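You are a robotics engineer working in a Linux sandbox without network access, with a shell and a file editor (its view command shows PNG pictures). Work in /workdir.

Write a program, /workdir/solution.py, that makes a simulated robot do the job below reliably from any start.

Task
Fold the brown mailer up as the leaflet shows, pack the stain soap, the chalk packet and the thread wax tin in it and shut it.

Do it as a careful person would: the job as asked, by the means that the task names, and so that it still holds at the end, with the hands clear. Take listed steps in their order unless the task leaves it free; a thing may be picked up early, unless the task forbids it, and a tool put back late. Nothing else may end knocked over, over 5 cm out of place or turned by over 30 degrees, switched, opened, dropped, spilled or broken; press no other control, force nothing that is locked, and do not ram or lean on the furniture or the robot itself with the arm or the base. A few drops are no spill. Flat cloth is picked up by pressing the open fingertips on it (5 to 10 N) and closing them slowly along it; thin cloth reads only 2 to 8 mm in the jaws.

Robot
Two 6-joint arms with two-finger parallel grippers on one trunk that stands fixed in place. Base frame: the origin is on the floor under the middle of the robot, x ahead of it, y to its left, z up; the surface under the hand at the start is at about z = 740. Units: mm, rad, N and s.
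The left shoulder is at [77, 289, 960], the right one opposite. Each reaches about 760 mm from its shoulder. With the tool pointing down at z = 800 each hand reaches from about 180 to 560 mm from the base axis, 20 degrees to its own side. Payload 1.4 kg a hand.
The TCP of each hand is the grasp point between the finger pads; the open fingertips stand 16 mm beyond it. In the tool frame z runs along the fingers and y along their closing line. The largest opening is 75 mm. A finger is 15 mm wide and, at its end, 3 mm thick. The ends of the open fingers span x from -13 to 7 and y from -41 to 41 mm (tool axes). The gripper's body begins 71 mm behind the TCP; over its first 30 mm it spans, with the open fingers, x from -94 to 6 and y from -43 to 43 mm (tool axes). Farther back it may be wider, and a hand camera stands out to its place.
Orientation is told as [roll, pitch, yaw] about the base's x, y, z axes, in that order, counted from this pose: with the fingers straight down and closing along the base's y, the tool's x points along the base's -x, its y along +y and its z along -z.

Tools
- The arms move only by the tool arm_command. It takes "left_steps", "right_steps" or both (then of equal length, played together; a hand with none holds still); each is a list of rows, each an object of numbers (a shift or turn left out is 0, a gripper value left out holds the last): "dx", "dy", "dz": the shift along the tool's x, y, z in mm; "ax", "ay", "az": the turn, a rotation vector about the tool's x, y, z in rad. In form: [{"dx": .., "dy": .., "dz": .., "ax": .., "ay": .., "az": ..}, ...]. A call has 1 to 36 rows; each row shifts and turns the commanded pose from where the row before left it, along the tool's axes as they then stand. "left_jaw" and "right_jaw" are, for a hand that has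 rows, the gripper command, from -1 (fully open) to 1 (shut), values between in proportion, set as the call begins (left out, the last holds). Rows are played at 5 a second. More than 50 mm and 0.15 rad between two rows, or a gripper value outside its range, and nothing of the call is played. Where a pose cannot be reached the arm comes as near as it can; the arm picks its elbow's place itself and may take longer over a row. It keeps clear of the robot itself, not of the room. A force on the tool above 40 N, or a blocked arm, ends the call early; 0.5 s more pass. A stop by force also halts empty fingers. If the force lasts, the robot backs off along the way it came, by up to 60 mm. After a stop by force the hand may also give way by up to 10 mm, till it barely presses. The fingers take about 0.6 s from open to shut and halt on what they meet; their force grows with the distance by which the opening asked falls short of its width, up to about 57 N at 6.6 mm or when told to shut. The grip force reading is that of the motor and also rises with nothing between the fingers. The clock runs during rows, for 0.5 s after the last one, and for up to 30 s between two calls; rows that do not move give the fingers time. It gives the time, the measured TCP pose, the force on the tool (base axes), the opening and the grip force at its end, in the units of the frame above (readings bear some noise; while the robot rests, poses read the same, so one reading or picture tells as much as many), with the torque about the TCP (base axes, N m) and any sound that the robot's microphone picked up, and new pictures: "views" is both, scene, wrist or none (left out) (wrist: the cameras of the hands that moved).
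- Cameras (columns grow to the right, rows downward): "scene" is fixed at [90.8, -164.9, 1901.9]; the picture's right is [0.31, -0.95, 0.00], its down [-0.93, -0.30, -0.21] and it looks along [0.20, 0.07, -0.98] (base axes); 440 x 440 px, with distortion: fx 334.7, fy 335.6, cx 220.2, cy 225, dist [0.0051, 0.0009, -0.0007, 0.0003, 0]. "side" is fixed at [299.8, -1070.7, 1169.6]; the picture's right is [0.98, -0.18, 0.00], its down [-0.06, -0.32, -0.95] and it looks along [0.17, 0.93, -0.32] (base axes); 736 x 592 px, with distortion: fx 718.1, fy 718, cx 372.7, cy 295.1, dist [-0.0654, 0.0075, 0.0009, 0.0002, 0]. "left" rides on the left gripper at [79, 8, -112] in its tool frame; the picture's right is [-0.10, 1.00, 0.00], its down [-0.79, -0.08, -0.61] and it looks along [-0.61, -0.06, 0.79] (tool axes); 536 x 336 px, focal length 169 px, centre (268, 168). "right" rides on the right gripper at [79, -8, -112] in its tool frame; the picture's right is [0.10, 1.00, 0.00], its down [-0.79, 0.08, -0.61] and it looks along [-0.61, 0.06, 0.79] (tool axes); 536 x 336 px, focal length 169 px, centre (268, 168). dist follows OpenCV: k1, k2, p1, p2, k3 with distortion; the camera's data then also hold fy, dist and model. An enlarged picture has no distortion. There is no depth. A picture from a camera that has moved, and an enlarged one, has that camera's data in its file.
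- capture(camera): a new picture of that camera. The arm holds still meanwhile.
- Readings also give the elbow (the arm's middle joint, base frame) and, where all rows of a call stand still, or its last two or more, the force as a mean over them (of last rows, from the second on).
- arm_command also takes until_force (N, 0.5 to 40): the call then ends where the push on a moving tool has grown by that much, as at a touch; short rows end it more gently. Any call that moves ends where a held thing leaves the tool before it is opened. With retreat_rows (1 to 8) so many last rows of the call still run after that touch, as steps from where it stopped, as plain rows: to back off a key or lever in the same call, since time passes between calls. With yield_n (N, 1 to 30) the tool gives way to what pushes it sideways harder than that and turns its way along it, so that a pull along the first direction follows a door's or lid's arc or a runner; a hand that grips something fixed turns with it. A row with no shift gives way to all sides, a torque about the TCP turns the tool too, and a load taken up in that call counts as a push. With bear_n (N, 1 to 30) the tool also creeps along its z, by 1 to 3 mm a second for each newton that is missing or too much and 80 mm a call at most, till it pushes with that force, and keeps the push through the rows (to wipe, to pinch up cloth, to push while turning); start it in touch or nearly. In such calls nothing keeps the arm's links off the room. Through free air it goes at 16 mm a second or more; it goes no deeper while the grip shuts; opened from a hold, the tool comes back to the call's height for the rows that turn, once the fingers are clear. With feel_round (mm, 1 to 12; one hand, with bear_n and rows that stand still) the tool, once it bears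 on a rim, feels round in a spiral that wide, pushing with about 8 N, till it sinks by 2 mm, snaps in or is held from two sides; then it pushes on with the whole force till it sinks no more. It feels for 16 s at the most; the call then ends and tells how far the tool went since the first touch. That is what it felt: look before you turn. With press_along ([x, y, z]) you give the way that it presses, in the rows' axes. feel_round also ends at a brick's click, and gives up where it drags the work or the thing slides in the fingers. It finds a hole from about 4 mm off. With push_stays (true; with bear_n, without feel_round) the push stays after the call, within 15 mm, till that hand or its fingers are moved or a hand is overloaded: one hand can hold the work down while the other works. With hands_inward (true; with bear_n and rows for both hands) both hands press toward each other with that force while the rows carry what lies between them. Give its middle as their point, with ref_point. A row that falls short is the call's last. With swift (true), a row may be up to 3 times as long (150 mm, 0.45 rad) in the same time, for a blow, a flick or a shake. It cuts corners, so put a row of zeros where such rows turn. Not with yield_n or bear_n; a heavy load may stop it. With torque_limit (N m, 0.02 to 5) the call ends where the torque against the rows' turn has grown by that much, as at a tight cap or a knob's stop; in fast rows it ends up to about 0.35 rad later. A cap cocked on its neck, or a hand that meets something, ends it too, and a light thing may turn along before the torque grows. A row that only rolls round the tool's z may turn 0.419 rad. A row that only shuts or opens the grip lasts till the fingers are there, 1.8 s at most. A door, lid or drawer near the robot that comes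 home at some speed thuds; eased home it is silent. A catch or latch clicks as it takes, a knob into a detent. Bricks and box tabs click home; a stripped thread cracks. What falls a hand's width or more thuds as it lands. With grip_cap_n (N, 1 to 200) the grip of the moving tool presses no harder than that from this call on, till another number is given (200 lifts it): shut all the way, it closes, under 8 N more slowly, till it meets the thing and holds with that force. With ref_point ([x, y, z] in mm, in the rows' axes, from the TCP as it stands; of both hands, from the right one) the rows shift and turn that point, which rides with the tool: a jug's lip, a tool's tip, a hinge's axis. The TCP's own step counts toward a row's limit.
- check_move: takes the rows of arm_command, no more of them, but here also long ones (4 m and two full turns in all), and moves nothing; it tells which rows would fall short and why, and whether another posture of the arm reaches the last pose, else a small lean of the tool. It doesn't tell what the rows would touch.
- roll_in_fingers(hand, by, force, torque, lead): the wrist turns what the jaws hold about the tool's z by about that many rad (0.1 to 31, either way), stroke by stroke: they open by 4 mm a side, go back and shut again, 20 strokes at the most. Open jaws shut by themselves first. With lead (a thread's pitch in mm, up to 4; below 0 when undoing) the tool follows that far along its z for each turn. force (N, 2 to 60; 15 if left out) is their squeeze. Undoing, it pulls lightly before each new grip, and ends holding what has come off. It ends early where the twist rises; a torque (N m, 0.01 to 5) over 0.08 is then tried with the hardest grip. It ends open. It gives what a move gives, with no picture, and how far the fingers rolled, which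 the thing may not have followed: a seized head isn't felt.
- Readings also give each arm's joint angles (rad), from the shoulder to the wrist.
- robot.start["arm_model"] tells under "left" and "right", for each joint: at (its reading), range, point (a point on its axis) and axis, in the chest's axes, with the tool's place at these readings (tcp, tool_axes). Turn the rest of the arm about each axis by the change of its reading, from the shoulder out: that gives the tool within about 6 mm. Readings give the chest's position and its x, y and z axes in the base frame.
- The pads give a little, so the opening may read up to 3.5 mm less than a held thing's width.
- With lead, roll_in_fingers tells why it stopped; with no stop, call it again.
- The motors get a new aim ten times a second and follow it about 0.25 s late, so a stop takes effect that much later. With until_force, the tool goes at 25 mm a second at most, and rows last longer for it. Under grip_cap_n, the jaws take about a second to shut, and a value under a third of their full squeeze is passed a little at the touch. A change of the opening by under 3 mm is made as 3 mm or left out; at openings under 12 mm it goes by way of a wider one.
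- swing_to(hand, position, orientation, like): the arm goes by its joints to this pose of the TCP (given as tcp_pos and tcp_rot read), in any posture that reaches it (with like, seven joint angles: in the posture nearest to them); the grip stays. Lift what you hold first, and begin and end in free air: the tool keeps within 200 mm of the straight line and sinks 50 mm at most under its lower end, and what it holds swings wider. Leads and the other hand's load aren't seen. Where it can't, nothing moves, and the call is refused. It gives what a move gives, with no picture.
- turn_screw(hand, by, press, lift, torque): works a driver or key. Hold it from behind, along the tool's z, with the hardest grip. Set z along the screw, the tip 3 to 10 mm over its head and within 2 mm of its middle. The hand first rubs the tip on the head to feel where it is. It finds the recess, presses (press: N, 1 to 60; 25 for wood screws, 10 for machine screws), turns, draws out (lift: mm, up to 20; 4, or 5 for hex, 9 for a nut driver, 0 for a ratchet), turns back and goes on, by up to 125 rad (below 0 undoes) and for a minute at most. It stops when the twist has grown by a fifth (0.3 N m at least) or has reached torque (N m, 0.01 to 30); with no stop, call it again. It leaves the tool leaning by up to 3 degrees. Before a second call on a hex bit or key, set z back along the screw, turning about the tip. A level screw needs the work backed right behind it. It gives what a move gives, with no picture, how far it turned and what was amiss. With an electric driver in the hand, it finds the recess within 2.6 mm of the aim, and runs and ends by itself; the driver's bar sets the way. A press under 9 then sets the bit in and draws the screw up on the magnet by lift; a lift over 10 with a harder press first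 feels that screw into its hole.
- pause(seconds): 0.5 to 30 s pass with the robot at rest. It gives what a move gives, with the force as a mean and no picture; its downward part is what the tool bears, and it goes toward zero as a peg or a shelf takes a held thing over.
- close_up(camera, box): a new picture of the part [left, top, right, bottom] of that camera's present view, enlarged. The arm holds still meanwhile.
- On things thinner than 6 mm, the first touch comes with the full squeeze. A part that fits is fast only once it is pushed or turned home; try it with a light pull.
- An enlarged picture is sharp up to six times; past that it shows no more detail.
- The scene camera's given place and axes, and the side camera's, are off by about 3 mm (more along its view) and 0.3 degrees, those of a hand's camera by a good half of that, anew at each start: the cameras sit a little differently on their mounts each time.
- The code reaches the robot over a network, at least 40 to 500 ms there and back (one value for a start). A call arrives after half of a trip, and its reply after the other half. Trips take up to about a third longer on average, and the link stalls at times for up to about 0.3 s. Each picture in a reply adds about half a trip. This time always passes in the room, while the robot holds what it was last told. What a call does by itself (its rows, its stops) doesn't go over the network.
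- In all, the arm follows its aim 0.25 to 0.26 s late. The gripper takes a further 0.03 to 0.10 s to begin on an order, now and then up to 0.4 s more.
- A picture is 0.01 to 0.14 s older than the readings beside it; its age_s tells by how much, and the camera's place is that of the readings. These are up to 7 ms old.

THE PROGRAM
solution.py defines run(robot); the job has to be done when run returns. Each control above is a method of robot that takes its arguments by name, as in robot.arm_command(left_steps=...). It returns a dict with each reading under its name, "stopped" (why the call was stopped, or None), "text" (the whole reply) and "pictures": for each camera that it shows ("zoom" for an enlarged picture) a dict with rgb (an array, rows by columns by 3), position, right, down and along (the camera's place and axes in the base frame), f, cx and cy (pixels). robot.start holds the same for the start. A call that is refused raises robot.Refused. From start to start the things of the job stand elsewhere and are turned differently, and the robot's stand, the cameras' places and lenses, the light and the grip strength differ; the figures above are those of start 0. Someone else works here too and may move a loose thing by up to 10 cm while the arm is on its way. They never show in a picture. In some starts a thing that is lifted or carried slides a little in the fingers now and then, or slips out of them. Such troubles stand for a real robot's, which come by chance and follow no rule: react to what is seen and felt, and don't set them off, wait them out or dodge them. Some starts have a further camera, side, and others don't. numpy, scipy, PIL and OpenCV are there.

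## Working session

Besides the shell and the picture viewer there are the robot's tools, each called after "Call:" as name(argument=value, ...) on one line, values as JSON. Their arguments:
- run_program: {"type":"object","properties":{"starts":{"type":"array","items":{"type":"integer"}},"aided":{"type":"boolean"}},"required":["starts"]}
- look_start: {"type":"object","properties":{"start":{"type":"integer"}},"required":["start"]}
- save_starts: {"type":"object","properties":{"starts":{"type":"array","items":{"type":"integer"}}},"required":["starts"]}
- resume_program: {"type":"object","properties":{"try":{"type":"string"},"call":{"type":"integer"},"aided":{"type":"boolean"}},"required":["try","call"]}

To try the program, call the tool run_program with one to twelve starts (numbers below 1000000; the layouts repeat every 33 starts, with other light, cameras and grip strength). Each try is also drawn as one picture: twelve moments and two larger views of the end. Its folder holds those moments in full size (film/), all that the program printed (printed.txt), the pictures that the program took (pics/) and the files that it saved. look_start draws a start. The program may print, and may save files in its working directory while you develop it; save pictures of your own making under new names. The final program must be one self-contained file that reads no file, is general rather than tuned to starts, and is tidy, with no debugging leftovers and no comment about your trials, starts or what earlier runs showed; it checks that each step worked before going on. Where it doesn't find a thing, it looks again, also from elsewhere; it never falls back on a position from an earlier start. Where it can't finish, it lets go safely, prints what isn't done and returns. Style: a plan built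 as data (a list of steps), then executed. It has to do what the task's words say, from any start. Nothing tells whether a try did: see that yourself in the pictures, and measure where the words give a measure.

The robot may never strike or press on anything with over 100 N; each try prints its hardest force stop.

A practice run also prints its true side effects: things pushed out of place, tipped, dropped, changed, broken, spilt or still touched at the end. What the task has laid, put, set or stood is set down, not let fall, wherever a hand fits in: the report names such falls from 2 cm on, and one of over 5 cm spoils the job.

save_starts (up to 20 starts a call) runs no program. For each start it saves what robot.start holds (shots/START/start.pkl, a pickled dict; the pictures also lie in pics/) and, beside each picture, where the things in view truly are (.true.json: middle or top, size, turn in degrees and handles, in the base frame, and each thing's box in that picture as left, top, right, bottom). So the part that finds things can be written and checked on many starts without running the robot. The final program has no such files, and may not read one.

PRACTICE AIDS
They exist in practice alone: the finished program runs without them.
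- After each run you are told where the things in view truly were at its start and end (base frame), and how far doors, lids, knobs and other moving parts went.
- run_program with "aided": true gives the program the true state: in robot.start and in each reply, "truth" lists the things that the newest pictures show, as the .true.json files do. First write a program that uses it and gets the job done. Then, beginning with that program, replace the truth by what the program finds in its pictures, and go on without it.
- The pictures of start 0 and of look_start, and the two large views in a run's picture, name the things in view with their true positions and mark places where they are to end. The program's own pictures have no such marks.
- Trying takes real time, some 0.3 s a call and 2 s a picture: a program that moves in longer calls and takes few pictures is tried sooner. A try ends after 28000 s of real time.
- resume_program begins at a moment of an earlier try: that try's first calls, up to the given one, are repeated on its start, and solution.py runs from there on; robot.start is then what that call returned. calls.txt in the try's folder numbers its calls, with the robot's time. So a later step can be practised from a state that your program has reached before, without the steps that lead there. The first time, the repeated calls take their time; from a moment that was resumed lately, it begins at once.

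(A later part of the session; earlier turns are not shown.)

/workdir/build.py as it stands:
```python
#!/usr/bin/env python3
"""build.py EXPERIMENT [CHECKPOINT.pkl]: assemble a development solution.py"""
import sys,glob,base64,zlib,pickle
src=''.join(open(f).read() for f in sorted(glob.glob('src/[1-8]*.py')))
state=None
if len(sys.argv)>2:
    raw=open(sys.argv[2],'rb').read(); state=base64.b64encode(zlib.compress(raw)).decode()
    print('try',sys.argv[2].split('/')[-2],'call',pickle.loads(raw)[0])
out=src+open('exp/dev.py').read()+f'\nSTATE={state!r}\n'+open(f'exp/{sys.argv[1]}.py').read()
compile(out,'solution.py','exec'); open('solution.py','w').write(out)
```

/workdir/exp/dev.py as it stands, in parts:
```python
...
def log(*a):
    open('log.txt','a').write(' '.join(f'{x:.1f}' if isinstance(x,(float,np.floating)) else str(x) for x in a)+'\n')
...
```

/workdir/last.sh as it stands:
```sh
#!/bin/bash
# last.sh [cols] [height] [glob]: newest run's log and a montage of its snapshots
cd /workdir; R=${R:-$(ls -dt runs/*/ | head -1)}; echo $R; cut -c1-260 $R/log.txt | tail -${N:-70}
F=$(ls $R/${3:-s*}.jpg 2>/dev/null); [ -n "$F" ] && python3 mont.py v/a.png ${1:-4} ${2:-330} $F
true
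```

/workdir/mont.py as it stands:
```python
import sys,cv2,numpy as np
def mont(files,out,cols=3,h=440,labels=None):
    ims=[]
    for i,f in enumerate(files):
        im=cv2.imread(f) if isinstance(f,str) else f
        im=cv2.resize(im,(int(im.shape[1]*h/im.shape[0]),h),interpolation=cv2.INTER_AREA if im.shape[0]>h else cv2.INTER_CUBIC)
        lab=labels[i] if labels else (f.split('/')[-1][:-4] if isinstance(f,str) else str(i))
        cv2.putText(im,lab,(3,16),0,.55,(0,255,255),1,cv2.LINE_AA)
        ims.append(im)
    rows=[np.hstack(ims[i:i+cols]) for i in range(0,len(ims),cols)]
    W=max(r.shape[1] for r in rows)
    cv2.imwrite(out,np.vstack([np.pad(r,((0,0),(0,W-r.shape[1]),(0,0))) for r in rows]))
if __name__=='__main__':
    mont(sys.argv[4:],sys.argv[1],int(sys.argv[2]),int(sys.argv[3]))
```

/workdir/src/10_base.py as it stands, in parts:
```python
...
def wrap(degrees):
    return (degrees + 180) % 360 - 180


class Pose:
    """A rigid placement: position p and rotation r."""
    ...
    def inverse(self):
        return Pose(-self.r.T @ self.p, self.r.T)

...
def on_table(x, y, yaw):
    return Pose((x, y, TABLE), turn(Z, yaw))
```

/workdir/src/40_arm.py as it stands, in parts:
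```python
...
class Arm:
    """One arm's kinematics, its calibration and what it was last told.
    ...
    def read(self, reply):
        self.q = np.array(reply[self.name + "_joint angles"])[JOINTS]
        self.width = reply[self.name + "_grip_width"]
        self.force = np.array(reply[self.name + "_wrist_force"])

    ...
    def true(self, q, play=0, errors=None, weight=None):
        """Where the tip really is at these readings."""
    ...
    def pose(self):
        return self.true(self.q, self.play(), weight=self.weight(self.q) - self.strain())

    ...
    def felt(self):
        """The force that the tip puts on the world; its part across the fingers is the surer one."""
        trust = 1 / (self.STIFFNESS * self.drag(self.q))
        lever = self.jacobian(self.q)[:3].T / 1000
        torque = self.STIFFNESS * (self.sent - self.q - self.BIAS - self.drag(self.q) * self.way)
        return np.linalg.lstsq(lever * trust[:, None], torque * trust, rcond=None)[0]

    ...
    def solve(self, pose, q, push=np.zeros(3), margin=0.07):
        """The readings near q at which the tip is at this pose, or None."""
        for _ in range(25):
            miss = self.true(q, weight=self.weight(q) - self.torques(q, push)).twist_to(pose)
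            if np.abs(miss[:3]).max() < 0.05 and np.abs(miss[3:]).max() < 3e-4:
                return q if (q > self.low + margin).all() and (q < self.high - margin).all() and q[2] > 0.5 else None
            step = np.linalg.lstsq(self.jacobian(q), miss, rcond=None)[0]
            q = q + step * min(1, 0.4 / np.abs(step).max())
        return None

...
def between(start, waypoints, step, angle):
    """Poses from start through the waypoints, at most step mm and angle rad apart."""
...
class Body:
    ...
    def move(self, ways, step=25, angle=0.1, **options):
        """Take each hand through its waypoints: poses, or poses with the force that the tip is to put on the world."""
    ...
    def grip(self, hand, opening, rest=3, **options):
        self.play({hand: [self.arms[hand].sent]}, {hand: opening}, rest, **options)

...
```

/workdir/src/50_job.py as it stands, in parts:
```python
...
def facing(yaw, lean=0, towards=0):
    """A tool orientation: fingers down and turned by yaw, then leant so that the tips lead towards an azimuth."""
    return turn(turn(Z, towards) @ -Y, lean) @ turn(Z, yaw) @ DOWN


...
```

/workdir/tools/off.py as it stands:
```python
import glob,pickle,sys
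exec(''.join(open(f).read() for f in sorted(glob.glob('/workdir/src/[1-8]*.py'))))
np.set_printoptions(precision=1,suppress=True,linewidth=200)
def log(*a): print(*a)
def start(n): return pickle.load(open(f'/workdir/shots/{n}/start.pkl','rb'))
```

View /workdir/v/a.png

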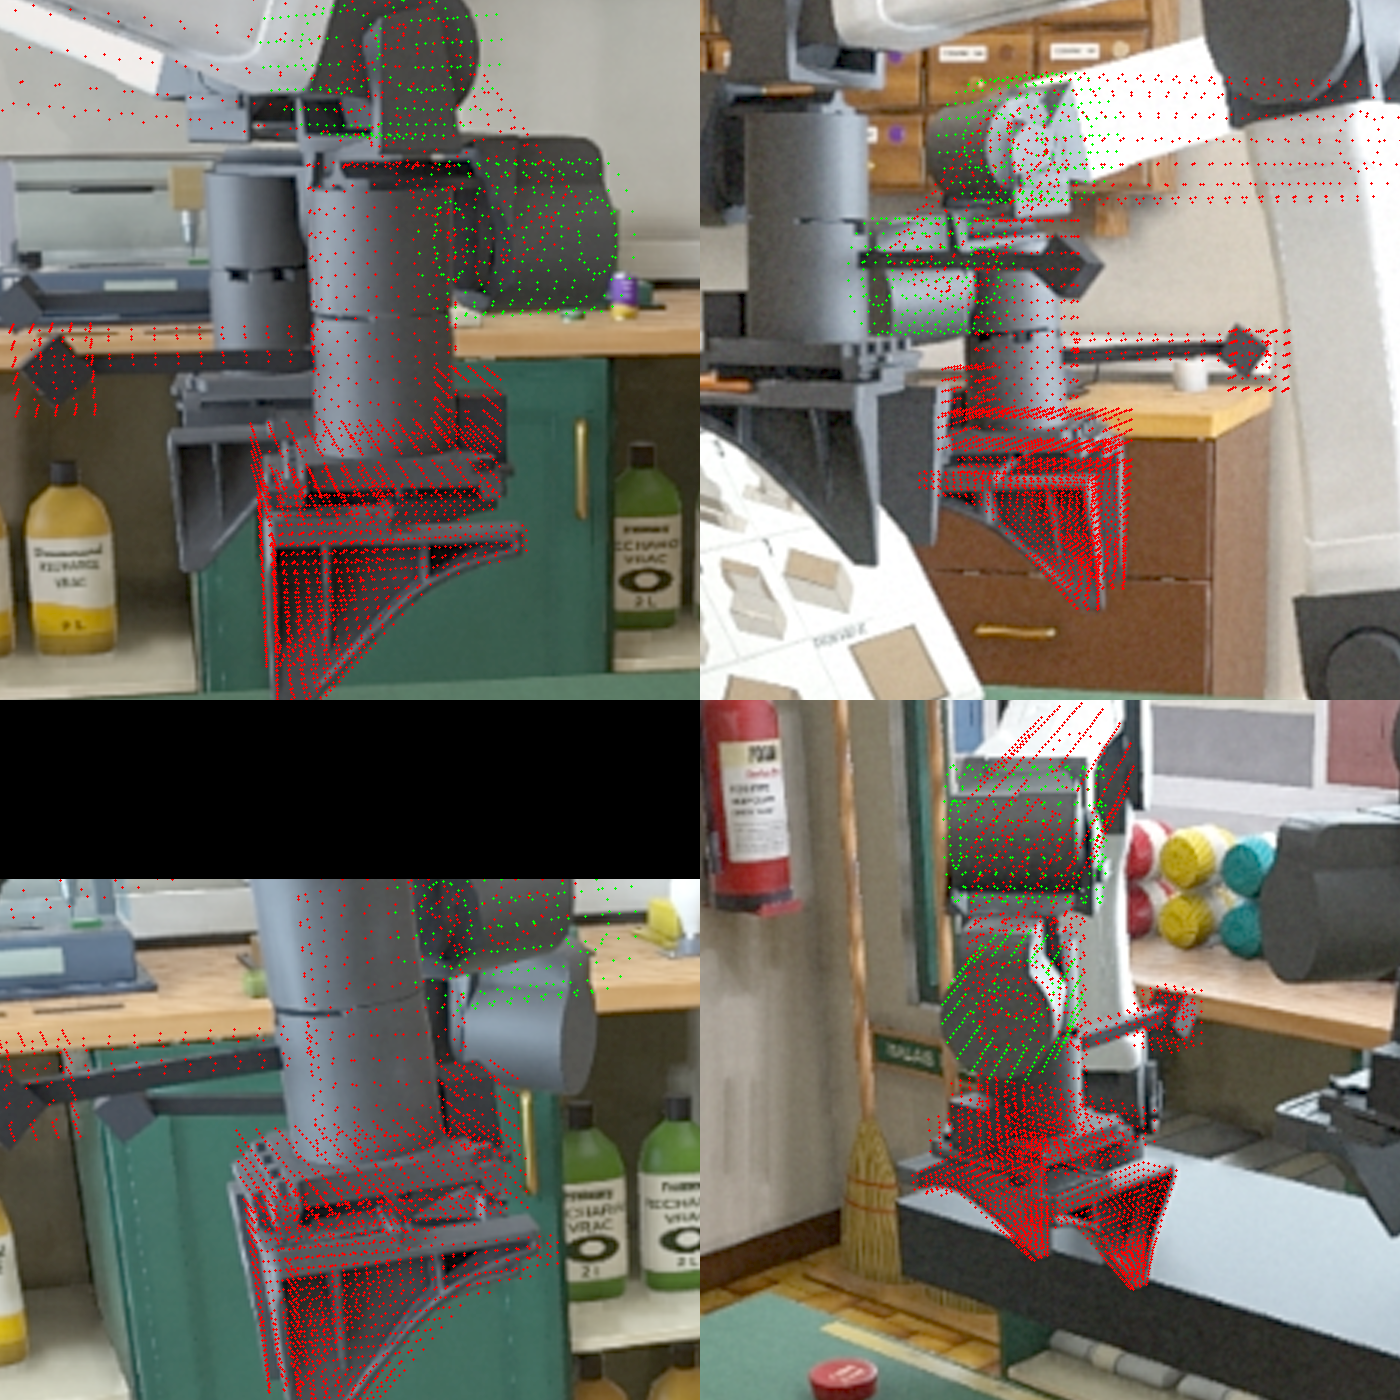

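```bash
cd /workdir && cat tools/fitcol2.py | head -50; cat exp/e7.py
```

```text
exec(open('/workdir/tools/off.py').read())
S0=start(0);A={h:Arm(h,S0) for h in HANDS}
D=pickle.load(open('tools/col.pkl','rb'))
def frames(h,q):
    tip,P,ax=A[h].chain(q)
    up=-tip.r[:,2];rad=ax[4]*np.sign(ax[4]@(P[4]-P[5]))
    f5=Pose(P[5],np.c_[rad,np.cross(up,rad),up])
    side=ax[3];u4=np.cross(rad,side)
    f4=Pose(P[3],np.c_[rad,side,u4])
    fw=unit(P[3]-P[2]);f3=Pose(P[3],np.c_[fw,side,np.cross(fw,side)])
    return [tip,f5,f4,f3]
S=[(0,0,0,-10,20),(0,-10,0,-45,40),(0,-43,0,-85,60),(0,-43,0,-125,45),(0,85,0,-132,25),(0,35,0,-125,20),(0,-85,0,-85,30),(0,-10,30,-85,30),(0,-10,-30,-85,30),(0,-75,30,-85,30),(0,-75,-30,-85,30),
   (1,0,0,0,40),(1,0,0,35,40),(2,60,0,-70,40),(2,40,0,-35,40),(2,0,0,0,45),(3,-60,0,20,45),(3,-120,0,30,45),(3,-190,0,25,45)]
L=np.array([s[0] for s in S]);x0=np.array([s[1:] for s in S],float)
def pack(items):
    F=[frames(h,q) for h,q in items]
    return np.array([[f.r for f in fr] for fr in F])[:,L],np.array([[f.p for f in fr] for fr in F])[:,L]
arm=[d for d in D if 'other arm' in d[1] or d[1]=='free']
Ra,Pa=pack([(d[0],d[2]) for d in arm]);Rb,Pb=pack([(HANDS[d[0]=='left'],d[3]) for d in arm]);fa=np.array([d[1]=='free' for d in arm])
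bod=[d for d in D if 'body' in d[1] or d[1]=='free']
Rc,Pc=pack([(d[0],d[2]) for d in bod]);fc=np.array([d[1]=='free' for d in bod])
def gaps(x):
    s=x[:-8].reshape(-1,4);c,r=s[:,:3],s[:,3];bx,z0,z1,tx,tr,tz,ex,ey=x[-8:]
    a=np.einsum('nkij,kj->nki',Ra,c)+Pa;b=np.einsum('nkij,kj->nki',Rb,c)+Pb
    g=(np.linalg.norm(a[:,:,None]-b[:,None],axis=-1)-r[:,None]-r[None]).reshape(len(a),-1).min(1)
    p=np.einsum('nkij,kj->nki',Rc,c)+Pc
    d=np.stack([p[...,0]-bx,np.abs(p[...,1])-ey,np.maximum(z0-p[...,2],p[...,2]-z1)],-1)
    plate=np.linalg.norm(np.maximum(d,0),axis=-1)+np.minimum(d.max(-1),0)
    torso=np.hypot(p[...,0]-tx,p[...,1]*ex/100)-tr
    return g,(np.minimum(plate,torso)-r).min(1)
X0=np.r_[x0.ravel(),135,880,920,0,80,0,100,400]
def res(x):
    g,k=gaps(x)
    return np.r_[np.where(fa,np.minimum(g,0),g),np.where(fc,np.minimum(k,0),k),(x-X0)/8]
f=least_squares(res,X0,loss='soft_l1',f_scale=4,max_nfev=60)
g,k=gaps(f.x)
for n,v in (('arm',g[~fa]),('body',k[~fc])): print(n,np.percentile(v,[1,5,25,50,75,95,99]))
print(np.c_[L,f.x[:-8].reshape(-1,4)],f.x[-8:]);pickle.dump((L,f.x),open('tools/spheres.pkl','wb'))
bad=np.where((np.abs(k)>20)&~fc)[0]
for i in bad[:25]: print(bod[i][0],bod[i][4],k[i].round(),np.degrees(bod[i][2]))
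def experiment(job):
    import time
    b=job.body; rng=np.random.default_rng(1); data=[]
    A=job.arms
    home={h:A[h].nominal(A[h].q) for h in HANDS}
    def row(a,c):
        st=(a*TIP.inverse()).inverse()*(c*TIP.inverse())
        return dict(zip(("dx","dy","dz","ax","ay","az"),np.r_[st.p,rotvec(st.r)].tolist()))
    def ik(h,p):
        a=A[h];q=a.q
        for k in between(home[h],[p],150,.6):
            for _ in range(12):
                m=a.nominal(q).twist_to(k)
                if np.abs(m[:3]).max()<.1 and np.abs(m[3:]).max()<1e-3: break
                st=np.linalg.lstsq(a.jacobian(q),m,rcond=None)[0];q=q+st*min(1,.4/np.abs(st).max())
            else: return None
            if (q<a.low+.05).any() or (q>a.high-.05).any() or q[2]<.5: return None
        return q
    def orient(h): return facing(own(h)*rng.uniform(-150,70),rng.uniform(0,50)*rng.uniform()**.5,rng.uniform(-180,180))
    n=0
    while n<1500:
        h=HANDS[rng.integers(2)];o=HANDS[h=='left'];s=own(h)
        if n%3:
            B=Pose((rng.uniform(280,520),-s*rng.uniform(-80,160),rng.uniform(740,860)),orient(o))
            r=orient(h);az=rng.uniform(-80,80)
            d=turn(Z,az)@vec(0,s,0)
            E=Pose(B.p+d*rng.uniform(20,120)+rng.normal(0,25,3),r);S=Pose(E.p+d*230+Z*rng.uniform(0,60),r)
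        else:
            B=Pose((250,-400*s,950),facing(0));r=orient(h)
            E=Pose((rng.uniform(120,200),s*rng.uniform(-120,500),rng.uniform(740,900)),r);S=Pose(E.p+vec(200,rng.normal(0,40),0),r)
        if ik(o,B) is None or ik(h,S) is None or ik(h,Pose((S.p+E.p)/2,r)) is None: continue
        P=Pose((300,400*s,950),home[h].r);z=row(B,B)
        rows={h:[row(home[h],P),z,row(P,S),row(S,E)],o:[z,row(home[o],B),z,z]}
        try: rep=b.robot.check_move(**{k+'_steps':v for k,v in rows.items()})
        except b.robot.Refused as e: log(e); continue
        data.append((h,(B.p,B.r),(S.p,S.r),(E.p,E.r),rep['text'],ik(o,B),ik(h,S)));n+=1
        if n<8: log(rep['text'])
        if n%100==0: pickle.dump(data,open('data.pkl','wb'))
    pickle.dump(b.robot.start,open('start.pkl','wb'))
```

```bash
cd /workdir && cat exp/e5.py | head -30; for r in 008 009 010; do echo == $r; cut -c1-200 runs/${r}_start11/log.txt | head -24; done
```

```text
def catch(job,h,edge,inward,r,tool,gap=5,down=4,push=5):
    b=job.body;a=job.arms[h]; inv=Pose(-np.array(tool,float))
    now=lambda:a.pose()(tool)
    for attempt in range(2):
        start=Pose(edge-inward*(gap+2*attempt),r)*inv
        b.move({h:[start.shifted(Z*25),start.shifted(Z*8)]},step=10)
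        b.move({h:[start,(start,-Z*down)]},step=3)
        p0=now(); g=(edge-p0)@inward
        goal=Pose(p0+inward*g,r)*inv
        b.move({h:[(Pose(p0,r)*inv,-Z*down+inward*1.5),(goal,-Z*down+inward*push*.6),(goal,-Z*down+inward*push)]},step=2,rest=1)
        p1=now(); log('  land',job.box.inverse()(p0),'catch',job.box.inverse()(p1),'felt',job.box.r.T@a.felt())
        if g>-1 and (p1-edge)@inward<6 and p1[2]-p0[2]<2: return p1
        b.move({h:[Pose(p1+Z*10,r)*inv]})
def experiment(job):
    b=job.body
    def P(x,y,z,yaw,lean=0,tow=0,F=(0,0,0)): return Pose(job.box((x,y,z)),facing(yaw,lean,tow)),job.box.r@vec(*F)
    b.grip('right',75)
    b.move({'right':[P(95,30,90,0,10,60),P(95,30,25,0,10,60)]})
    b.move({'right':[P(95,30,8,0,10,10),P(95,30,4,0,10,0,F=(0,0,-28))]},step=5); where(job,'right')
    X0=-50
    b.move({'left':[P(X0-100,-142,120,-90,10),P(X0,-142,60,-90,10)]})
    b.grip('left',40);tool=vec(0,-20,0);inv=Pose(-tool);X0=-45
    def arc(a,rad,off,push=0,up=.5):
        t=np.radians(a);d=vec(0,-np.cos(t),np.sin(t));n=vec(0,-np.sin(t),-np.cos(t))
        return Pose(job.box(vec(X0,-61.5,z0+1.5)+rad*d+off*n),r)*inv,job.box.r@(-push*d-n*up)
    def tell(tag,size=200):
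        q=job.box.inverse()(job.arms['left'].pose()(tool));log('   tip',q,job.box.r.T@job.arms['left'].felt())
        return zoom(job,tag,job.box((X0,-130+size*.3,size*.18)),size)
    for lean,push in ((6,9),(10,9),(20,7)):
        r=facing(-90,lean,0)
== 008
     r tip [ 423.5 -136.3  210.2] miss [-0.  -1.2  0.2] F [-0.9 -1.3 -2.5] w 75.0
     r tip [ 423.5 -136.3  210.2] miss [-0.  -1.2  0.2] F [-0.9 -1.3 -2.5] w 75.0
     l tip [-377.  -139.4  210.8] miss [-0.6  0.8  0.8] F [ 0.9  1.  -1.2] w 75.0
     l tip [-377.  -139.4  210.8] miss [-0.6  0.8  0.8] F [ 0.9  1.  -1.2] w 75.0
[41] ready:  | ? Lbe,Linner,lid,Lwing,tuck | ([386.0, 30.0, 741.0], -90.0, 0)
     l tip [-377.  -139.4  210.8] miss [-0.6  0.8  0.8] F [ 0.9  1.  -1.2] w 75.0
     l tip [-377.  -139.4  210.8] miss [-0.6  0.8  0.8] F [ 0.9  1.  -1.2] w 75.0
[45] lift15:  | ? Lbe,Linner,lid,Lwing,tuck | ([386.0, 30.0, 741.0], -90.0, 0)
     l tip [-377.  -139.4  210.8] miss [-0.6  0.8  0.8] F [ 0.9  1.  -1.2] w 75.0
[48] lift30:  | ? Lbe,Linner,lid,Lwing,tuck | ([386.0, 30.0, 741.0], -90.0, 0)
     l tip [-377.  -139.4  210.8] miss [-0.6  0.8  0.8] F [ 0.9  1.  -1.2] w 75.0
[51] lift60:  | ? Lbe,Linner,lid,Lwing,tuck | ([386.0, 30.0, 741.0], -90.0, 0)
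     l tip [-377.  -139.4  210.8] miss [-0.6  0.8  0.8] F [ 0.9  1.  -1.2] w 75.0
[53] at60:  | ? Lbe,Linner,lid,Lwing,tuck | ([386.0, 30.0, 741.0], -90.0, 0)
[55] rel60:  | ? Lbe,Linner,lid,Lwing,tuck | ([386.0, 30.0, 741.0], -90.0, 0)
     l tip [-377.  -139.4  210.8] miss [-0.6  0.8  0.8] F [ 0.9  1.  -1.2] w 75.0
[57] at90:  | ? Lbe,lid,Lwing,Rwing,tuck | ([386.0, 30.0, 741.0], -90.0, 0)
[59] rel90:  | ? Lbe,Linner,lid,Lwing,tuck | ([386.0, 30.0, 741.0], -90.0, 0)
     l tip [-377.  -139.4  210.8] miss [-0.6  0.8  0.8] F [ 0.9  1.  -1.2] w 75.0
[61] at120:  | ? Linner,lid,Lwing,Rwing,tuck | ([386.0, 30.0, 741.0], -90.0, 0)
[63] rel120:  | ? Lbe,Linner,lid,Lwing,tuck | ([386.0, 31.0, 741.0], -90.0, 0)
     l tip [-377.  -139.4  210.8] miss [-0.6  0.8  0.8] F [ 0.9  1.  -1.2] w 75.0
[65] at150:  | ? Linner,lid,Lwing,Rwing,tuck | ([386.0, 31.0, 741.0], -90.0, 0)
[67] rel150:  | ? Lbe,Linner,lid,Lwing,tuck | ([386.0, 31.0, 741.0], -90.0, 0)
== 009
     r tip [83.3  9.4 23.2] miss [ 3.3 -0.6  3.2] F [0.9 0.7 1.8] w 0.0
     r tip [80.9 12.2  1.9] miss [ 0.9  2.2 16.9] F [0.4 1.  9.6] w 0.0
     l tip [ -60.5 -145.1   15.3] miss [-0.5 -3.1  0.3] F [0.1 0.5 1.8] w 0.0
     l tip [ -59.  -143.     0.5] miss [ 1.  -1.   2.5] F [-0.5  0.3  2.1] w 0.0
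[40] ready: 
     l tip [ -56.4 -121.4    2. ] miss [3.6 1.6 3. ] F [-2.8 -3.2  1. ] w 0.0
[42] push: 
     l tip [ -57.6 -121.5    3.5] miss [2.4 1.5 0.5] F [ 1.3 -0.2 -2.2] w 0.0
[44] lift3: 
     l tip [ -57.4 -121.5    7.5] miss [2.6 1.5 0.5] F [ 1.6  0.1 -2.1] w 0.0
[46] lift7: 
     l tip [ -59.8 -122.6   15.1] miss [0.2 0.4 0.1] F [-0.1 -0.3 -3. ] w 0.0
[48] lift15: 
     l tip [ -64.9 -145.    15.3] miss [-4.9 -3.   0.3] F [ 0.5 -0.1  1.3] w 0.0
     l tip [ -59.4 -143.7   -0.4] miss [ 0.6 -1.7  1.6] F [-1.   0.7  2.2] w 0.0
[51] ready: 
     l tip [ -58.5 -130.4   -0.7] miss [ 1.5 -7.4  0.3] F [-3.4 -4.4  1.1] w 0.0
[53] push: 
     l tip [ -60.8 -129.9    0.8] miss [-0.8 -6.9 -2.2] F [ 0.7 -1.8 -3.9] w 0.0
[55] lift3: 
     l tip [ -56.7 -127.2    6.2] miss [ 3.3 -4.2 -0.8] F [ 0.2  0.1 -3.1] w 0.0
[57] lift7: 
     l tip [ -55.7 -126.6   13.4] miss [ 4.3 -3.6 -1.6] F [ 1.  -1.3 -3.2] w 0.0
[59] lift15: 
== 010
     l tip [-131.7   -0.     0.2] miss [-1.7 -0.  10.2] F [-1.2 -0.8  7.2] w 0.0
     r tip [127.   -0.    1.6] miss [-3.  -0.  11.6] F [1.1 0.5 7.6] w 0.0
     l tip [-126.6   61.7    0.7] miss [  3.4 -13.3  10.7] F [-1.  -7.3  5. ] w 0.0
     r tip [126.   57.2   2.1] miss [ -4.  -17.8  12.1] F [ 2.3 -8.6  5.8] w 0.0
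[430.7  21.9 740. ] -90.2
[46] dragged:  | ? front,back,Rbe,lid,Lwing,Rwing,tuck | ([429.0, 26.0, 742.0], -90.0, 0)
checkpoint drag at call 46
     r tip [82.   6.4 21.5] miss [ 2.  -3.6  1.5] F [0.8 0.3 1.6] w 0.0
     r tip [79.4 10.2  2.1] miss [-0.6  0.2 32.1] F [ 5.9 -4.7 18.2] w 0.0
lean 14 push 12
     l tip [ -43.  -146.9   -1.8] miss [-3.  -1.9  5.2] F [-0.4 -1.   7.7] w 0.0
     l tip [ -43.9 -143.1   -2.1] miss [ -3.9 -22.1   4.9] F [-2.3 -9.   8.3] w 0.0
[52] push: 
     l tip [ -39.6 -131.    -0.2] miss [  0.4 -10.   -1.2] F [ 0.  -1.4 -3.2] w 0.0
[54] lift1: 
     l tip [ -39.8 -131.1   -0.2] miss [  0.2 -10.1  -5.2] F [-0.9 -1.2 -3.8] w 0.0
[56] lift5: 
     l tip [ -35.5 -126.4    9. ] miss [ 4.5 -5.4 -3. ] F [-0.8 -1.  -3.3] w 0.0
[58] lift12: 
lean 14 push 22
     l tip [ -41.3 -144.2   -1.8] miss [-1.3  0.8  5.2] F [-0.9 -1.5  7.1] w 0.0
     l tip [ -41.9 -136.7   -1.8] miss [ -1.9 -25.7   5.2] F [-3.1 -8.8  9.6] w 0.0
[63] push: 
     l tip [ -42.4 -127.8   -1. ] miss [ -2.4 -16.8  -2. ] F [-0.2 -2.9 -1.7] w 0.0
```

```bash
cd /workdir && cat > exp/e10.py <<'E'
def boxnow(job):
    r=job.body.robot.capture(camera='side')
    m=[t for t in r['truth'] if t['name']=='brown mailer'][0]
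    return on_table(*m['centre'][:2],m['yaw'])
def experiment(job):
    b=job.body; h='right'; a=job.arms[h]
    b.move({h:[Pose((430,-60,830),facing(0))]},step=40)
    sign=1
    for opening,N,lean,step,yaw in ((75,8,0,5,0),(0,8,0,5,0),(0,3,0,5,0),(0,20,0,5,0),(0,8,0,1.5,0),(0,8,0,15,0),(50,8,20,5,0),(0,8,-20,5,0),(50,8,-20,5,0),(75,3,0,5,0),(75,20,0,5,0)):
        b.grip(h,opening)
        B=boxnow(job); d=Y*sign; p=B((0,0,3))-d*25; r=facing(yaw,lean,90*sign)
        p=p+Z*abs(np.sin(np.radians(lean)))*opening/2
        b.move({h:[Pose(p+Z*25,r),Pose(p+Z*5,r)]},step=10); b.move({h:[(Pose(p,r),-Z*N)]},rest=1)
        p0=a.pose().p
        b.move({h:[(Pose(p,r),-Z*N+d*N*.9),(Pose(p+d*60,r),-Z*N+d*N*.9)]},step=step); f=a.felt()
        p1=a.pose().p
        b.move({h:[(Pose(p1,r),-Z*N),Pose(p1,r),Pose(p1+Z*30,r)]},step=10)
        C=boxnow(job); log(opening,N,lean,step,'tip',p1-p0,'box',C(B.inverse()(p0))-p0,wrap(C.yaw-B.yaw),'felt',f)
        sign=-sign
    b.move({h:[Pose((300,-300,900),facing(0))]},step=40)
E
./build.py e10 runs/022_start14/ck_cal.pkl
```

```text
try 022_start14 call 33
```

Call:
resume_program(try="022_start14", call=33, aided=true)

```text
start 14: the program ran to its end; ended at 78 s after 5 calls; force stops 0; side effects: order box is still touched; order box front is still touched; picture: runs/027_start14/film.png
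truly, at the start (base frame, mm): brown mailer middle [464.0, -52.0, 741.0], turned 4.0 degrees; stain soap middle [251.0, 278.0, 749.0], turned -108.0 degrees; brown mailer inside top [464.0, -48.0, 743.0], turned 4.0 degrees; chalk packet middle [346.0, 364.0, 748.0], turned -63.0 degrees; thread wax tin middle [315.0, -324.0, 748.0], turned 17.0 degrees; brown mailer left lid wing middle [334.0, 131.0, 741.0], turned to 0.0 degrees (shut 90.0, open 0.0); brown mailer left front ear middle [343.0, -154.0, 741.0], turned to -0.0 degrees (shut 90.0, open 0.0); brown mailer left back ear middle [331.0, 35.0, 741.0], turned to 0.0 degrees (shut 90.0, open 0.0); brown mailer left wall top middle [288.0, -63.0, 741.0], turned to 0.0 degrees (shut 90.0, open 0.0); brown mailer left outer wall middle [326.0, -60.0, 741.0], turned to 0.0 degrees (shut 90.0, open 0.0); brown mailer left inner wall middle [251.0, -65.0, 741.0], turned to 0.0 degrees (shut 90.0, open 0.0); brown mailer lid middle [452.0, 138.0, 741.0], turned to -0.0 degrees (shut 90.0, open 0.0); brown mailer tuck flap middle [446.0, 229.0, 741.0], turned to -0.0 degrees (shut 90.0, open 0.0); brown mailer back wall middle [458.0, 44.0, 741.0], turned to -0.0 degrees (shut 90.0, open 0.0); brown mailer front wall middle [470.0, -147.0, 741.0], turned to 0.0 degrees (shut 90.0, open 0.0); brown mailer right lid wing middle [570.0, 146.0, 741.0], turned to 0.0 degrees (shut 90.0, open 0.0)
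truly, at the end (base frame, mm): brown mailer middle [464.0, -52.0, 741.0], turned 4.0 degrees; stain soap middle [251.0, 278.0, 749.0], turned -108.0 degrees; brown mailer inside top [464.0, -48.0, 743.0], turned 4.0 degrees; chalk packet middle [346.0, 364.0, 748.0], turned -63.0 degrees; thread wax tin middle [315.0, -324.0, 748.0], turned 17.0 degrees; brown mailer front wall middle [470.0, -147.0, 741.0], turned to 0.0 degrees (shut 90.0, open 0.0); brown mailer back wall middle [458.0, 44.0, 742.0], turned to -0.0 degrees (shut 90.0, open 0.0); brown mailer left outer wall middle [326.0, -60.0, 742.0], turned to 0.0 degrees (shut 90.0, open 0.0); brown mailer right outer wall middle [602.0, -43.0, 742.0], turned to 0.0 degrees (shut 90.0, open 0.0); brown mailer left front ear middle [343.0, -154.0, 741.0], turned to 0.0 degrees (shut 90.0, open 0.0); brown mailer right front ear middle [597.0, -138.0, 741.0], turned to 0.0 degrees (shut 90.0, open 0.0); brown mailer left back ear middle [331.0, 35.0, 742.0], turned to -0.0 degrees (shut 90.0, open 0.0); brown mailer right back ear middle [585.0, 51.0, 742.0], turned to -0.0 degrees (shut 90.0, open 0.0); brown mailer left wall top middle [288.0, -63.0, 742.0], turned to -0.0 degrees (shut 90.0, open 0.0); brown mailer right wall top middle [639.0, -41.0, 742.0], turned to -0.0 degrees (shut 90.0, open 0.0); brown mailer left inner wall middle [251.0, -65.0, 742.0], turned to -0.0 degrees (shut 90.0, open 0.0)
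truly, parts that move: brown mailer left lid wing turns from 90 (shut) to 0 (open) degrees: 0 at the start, 0 to 0 on the way, 0 at the end; brown mailer left front ear turns from 90 (shut) to 0 (open) degrees: -0 at the start, -0 to -0 on the way, 0 at the end; brown mailer left back ear turns from 90 (shut) to 0 (open) degrees: 0 at the start, 0 to 0 on the way, -0 at the end; brown mailer left wall top turns from 90 (shut) to 0 (open) degrees: 0 at the start, 0 to 0 on the way, -0 at the end; brown mailer left outer wall turns from 90 (shut) to 0 (open) degrees: 0 at the start, 0 to 0 on the way, 0 at the end; brown mailer left inner wall turns from 90 (shut) to 0 (open) degrees: 0 at the start, 0 to 0 on the way, -0 at the end; brown mailer lid turns from 90 (shut) to 0 (open) degrees: -0 at the start, -0 to -0 on the way, -0 at the end; brown mailer tuck flap turns from 90 (shut) to 0 (open) degrees: -0 at the start, -0 to -0 on the way, -0 at the end
```

```bash
cd /workdir && ./last.sh 5 240
```

```text
runs/027_start14/
Traceback (most recent call last):
  File "solution.py", line 670, in run
    try: experiment(job)
         ~~~~~~~~~~^^^^^
  File "solution.py", line 688, in experiment
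    b.move({h:[(Pose(p,r),-Z*N+d*N*.9),(Pose(p+d*60,r),-Z*N+d*N*.9)]},step=step); f=a.felt()
    ~~~~~~^^^^^^^^^^^^^^^^^^^^^^^^^^^^^^^^^^^^^^^^^^^^^^^^^^^^^^^^^^^^^^^^^^^^^^
  File "solution.py", line 492, in move
    raise Failed(f"the {h} hand cannot reach {goal.p.round()}")
<run_path>.Failed: the right hand cannot reach [464. -17. 743.]
```

```bash
cd /workdir && cat > /tmp/l.py <<'E'
exec(open('tools/off.py').read())
s=start(14);a=Arm('right',s)
for z in (743,800,900,1000):
  for lean in (-30,-15,0,10,20,30,45,60,75):
    ok=[];q=a.q
    q0=None
    for r in list(range(300,900,10)):
        p=Pose((60+r,-300,z),facing(0,lean,0))
        qq=q
        for k in between(a.true(q),[p],60,.3):
            qq=a.solve(k,qq,margin=-1) if qq is not None else None
        if qq is None: break
        q=qq
        if a.solve(p,q) is not None: ok.append(r); q0=q
    print(z,lean,(ok[0],ok[-1]) if ok else None,np.degrees(q0) if ok else '')
E
python3 /tmp/l.py
```

```text
743 -30 (300, 330) [ 0.  69.5 58.8 81.4 90.   0. ]
743 -15 (300, 420) [ 0.  78.1 32.5 83.8 90.   0. ]
743 0 (300, 480) [ 0.  73.6 36.9 68.6 90.   0. ]
743 10 (300, 530) [ 0.  76.4 30.4 62.1 90.   0. ]
743 20 (300, 570) [ 0.  73.4 37.3 48.  90.   0. ]
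743 30 (300, 620) [ 0.  78.2 30.3 40.  90.   0. ]
743 45 (300, 680) [ 0.  81.2 31.5 20.7 90.   0. ]
743 60 (360, 720) [ 0.  82.3 39.9 -4.  90.   0. ]
743 75 None 
800 -30 (300, 310) [ 0.  57.8 68.5 83.4 90.   0. ]
800 -15 (300, 400) [ 0.  64.5 46.7 83.2 90.   0. ]
800 0 (300, 470) [ 0.  65.9 39.2 73.9 90.   0. ]
800 10 (300, 520) [ 0.  68.6 33.1 67.2 90.   0. ]
800 20 (300, 560) [ 0.  65.7 39.6 53.4 90.   0. ]
800 30 (300, 610) [ 0.  69.3 35.3 44.  90.   0. ]
800 45 (300, 670) [ 0.  70.6 39.9 22.9 90.   0. ]
800 60 (330, 730) [ 0.  80.  31.2  7.  90.   0. ]
800 75 (460, 760) [  0.   84.3  35.9 -17.   90.    0. ]
900 -30 None 
900 -15 (300, 320) [ 0.  36.6 74.4 83.4 90.   0. ]
900 0 (300, 430) [ 0.  49.9 46.8 82.4 90.   0. ]
900 10 (300, 490) [ 0.  57.5 31.8 79.7 90.   0. ]
900 20 (300, 530) [ 0.  54.1 39.1 65.5 90.   0. ]
900 30 (300, 580) [ 0.  56.2 37.8 54.6 90.   0. ]
900 45 (300, 650) [ 0.  59.4 39.  35.  90.   0. ]
900 60 (300, 720) [ 0.  69.6 29.5 19.1 90.   0. ]
900 75 (350, 760) [ 0.  72.8 36.1 -5.8 90.   0. ]
1000 -30 None 
1000 -15 None 
1000 0 None 
1000 10 (300, 400) [ 0.  31.1 54.7 83.2 90.   0. ]
1000 20 (300, 480) [ 0.  44.3 33.2 81.2 90.   0. ]
1000 30 (300, 530) [ 0.  44.8 35.3 68.5 90.   0. ]
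1000 45 (300, 610) [ 0.  49.1 35.1 49.3 90.   0. ]
1000 60 (300, 680) [ 0.  53.2 38.3 26.8 90.   0. ]
1000 75 (300, 740) [ 0.  61.3 36.1  5.8 90.   0. ]
```

```bash
cd /workdir && sed -i 's/B((0,0,3))-d\*25; r=facing(yaw,lean,90\*sign)/B((-75,-20,3))-d*25; r=turn(-Y,12)@facing(yaw,lean,90*sign)/' exp/e10.py && sed -i 's/q\[2\] > 0.5/q[2] > 0.35/' src/40_arm.py && ./build.py e10 runs/022_start14/ck_cal.pkl
```

```text
try 022_start14 call 33
```

Call:
resume_program(try="022_start14", call=33, aided=true)

```text
start 14: the program ran to its end; ended at 120 s after 27 calls; force stops 1, the hardest at 40 N; side effects: order box is still touched; picture: runs/028_start14/film.png
truly, at the start (base frame, mm): brown mailer middle [464.0, -52.0, 741.0], turned 4.0 degrees; stain soap middle [251.0, 278.0, 749.0], turned -108.0 degrees; brown mailer inside top [464.0, -48.0, 743.0], turned 4.0 degrees; chalk packet middle [346.0, 364.0, 748.0], turned -63.0 degrees; thread wax tin middle [315.0, -324.0, 748.0], turned 17.0 degrees; brown mailer left lid wing middle [334.0, 131.0, 741.0], turned to 0.0 degrees (shut 90.0, open 0.0); brown mailer left front ear middle [343.0, -154.0, 741.0], turned to -0.0 degrees (shut 90.0, open 0.0); brown mailer left back ear middle [331.0, 35.0, 741.0], turned to 0.0 degrees (shut 90.0, open 0.0); brown mailer left wall top middle [288.0, -63.0, 741.0], turned to 0.0 degrees (shut 90.0, open 0.0); brown mailer left outer wall middle [326.0, -60.0, 741.0], turned to 0.0 degrees (shut 90.0, open 0.0); brown mailer left inner wall middle [251.0, -65.0, 741.0], turned to 0.0 degrees (shut 90.0, open 0.0); brown mailer lid middle [452.0, 138.0, 741.0], turned to -0.0 degrees (shut 90.0, open 0.0); brown mailer tuck flap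 middle [446.0, 229.0, 741.0], turned to -0.0 degrees (shut 90.0, open 0.0); brown mailer back wall middle [458.0, 44.0, 741.0], turned to -0.0 degrees (shut 90.0, open 0.0); brown mailer front wall middle [470.0, -147.0, 741.0], turned to 0.0 degrees (shut 90.0, open 0.0); brown mailer right lid wing middle [570.0, 146.0, 741.0], turned to 0.0 degrees (shut 90.0, open 0.0)
truly, at the end (base frame, mm): brown mailer middle [467.0, -85.0, 741.0], turned 7.0 degrees; stain soap middle [251.0, 278.0, 749.0], turned -108.0 degrees; brown mailer inside top [466.0, -81.0, 743.0], turned 7.0 degrees; chalk packet middle [346.0, 364.0, 748.0], turned -63.0 degrees; thread wax tin middle [315.0, -324.0, 748.0], turned 17.0 degrees; brown mailer left outer wall middle [330.0, -103.0, 742.0], turned to 0.0 degrees (shut 90.0, open 0.0); brown mailer left wall top middle [292.0, -108.0, 742.0], turned to -0.0 degrees (shut 90.0, open 0.0); brown mailer left front ear middle [352.0, -195.0, 742.0], turned to 0.1 degrees (shut 90.0, open 0.0); brown mailer left back ear middle [328.0, -8.0, 742.0], turned to 0.0 degrees (shut 90.0, open 0.0); brown mailer front wall middle [479.0, -180.0, 742.0], turned to 0.1 degrees (shut 90.0, open 0.0); brown mailer back wall middle [455.0, 10.0, 742.0], turned to 0.0 degrees (shut 90.0, open 0.0); brown mailer left inner wall middle [255.0, -112.0, 742.0], turned to -0.0 degrees (shut 90.0, open 0.0); brown mailer left lid wing middle [326.0, 89.0, 742.0], turned to 0.1 degrees (shut 90.0, open 0.0); brown mailer lid middle [443.0, 104.0, 742.0], turned to -0.0 degrees (shut 90.0, open 0.0); brown mailer right outer wall middle [604.0, -68.0, 742.0], turned to 0.1 degrees (shut 90.0, open 0.0); brown mailer right front ear middle [605.0, -163.0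, 742.0], turned to 0.1 degrees (shut 90.0, open 0.0)
truly, parts that move: brown mailer left lid wing turns from 90 (shut) to 0 (open) degrees: 0 at the start, 0 to 0.1 on the way, 0.1 at the end; brown mailer left front ear turns from 90 (shut) to 0 (open) degrees: -0 at the start, -0 to 0.1 on the way, 0.1 at the end; brown mailer left back ear turns from 90 (shut) to 0 (open) degrees: 0 at the start, 0 to 0 on the way, 0 at the end; brown mailer left wall top turns from 90 (shut) to 0 (open) degrees: 0 at the start, 0 to 0 on the way, -0 at the end; brown mailer left outer wall turns from 90 (shut) to 0 (open) degrees: 0 at the start, 0 to 0 on the way, 0 at the end; brown mailer left inner wall turns from 90 (shut) to 0 (open) degrees: 0 at the start, 0 to 0 on the way, -0 at the end; brown mailer lid turns from 90 (shut) to 0 (open) degrees: -0 at the start, -0 to -0 on the way, -0 at the end; brown mailer tuck flap turns from 90 (shut) to 0 (open) degrees: -0 at the start, -0 to -0 on the way, -0 at the end
```

```bash
cd /workdir && ./last.sh 5 240
```

```text
runs/028_start14/
75 8 0 5 tip [ 7.2 82.3  2.2] box [10.6 77.7  0. ] -5.0 felt [ 0.1  4.9 -6.8]
0 8 0 5 tip [ -6.7 -77.9   0.2] box [ -6.  -62.5   0. ] 5.0 felt [ 0.1 -4.8 -9.7]
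0 3 0 5 tip [ 9.2 69.9  0.6] box [ 1.3 19.7  0. ] -2.0 felt [-0.5  0.9 -0.9]
   note 60 ['stops so far: 1, the hardest at 40 N']
Traceback (most recent call last):
  File "solution.py", line 670, in run
    try: experiment(job)
         ~~~~~~~~~~^^^^^
  File "solution.py", line 688, in experiment
    b.move({h:[(Pose(p,r),-Z*N+d*N*.9),(Pose(p+d*60,r),-Z*N+d*N*.9)]},step=step); f=a.felt()
    ~~~~~~^^^^^^^^^^^^^^^^^^^^^^^^^^^^^^^^^^^^^^^^^^^^^^^^^^^^^^^^^^^^^^^^^^^^^^
  File "solution.py", line 503, in move
    self.play(commands, **options)
    ~~~~~~~~~^^^^^^^^^^^^^^^^^^^^^
  File "solution.py", line 474, in play
    raise Failed(f"the arm was stopped: {self.reply['stopped'] or [k + str(v) for k, v in self.reply.items() if 'as far as' in k]}")
<run_path>.Failed: the arm was stopped: stopped in row 10 (right hand): the force on the tool passed its limit at 40 N (the readings are from after the stop); the commanded pose is now the measured one
```

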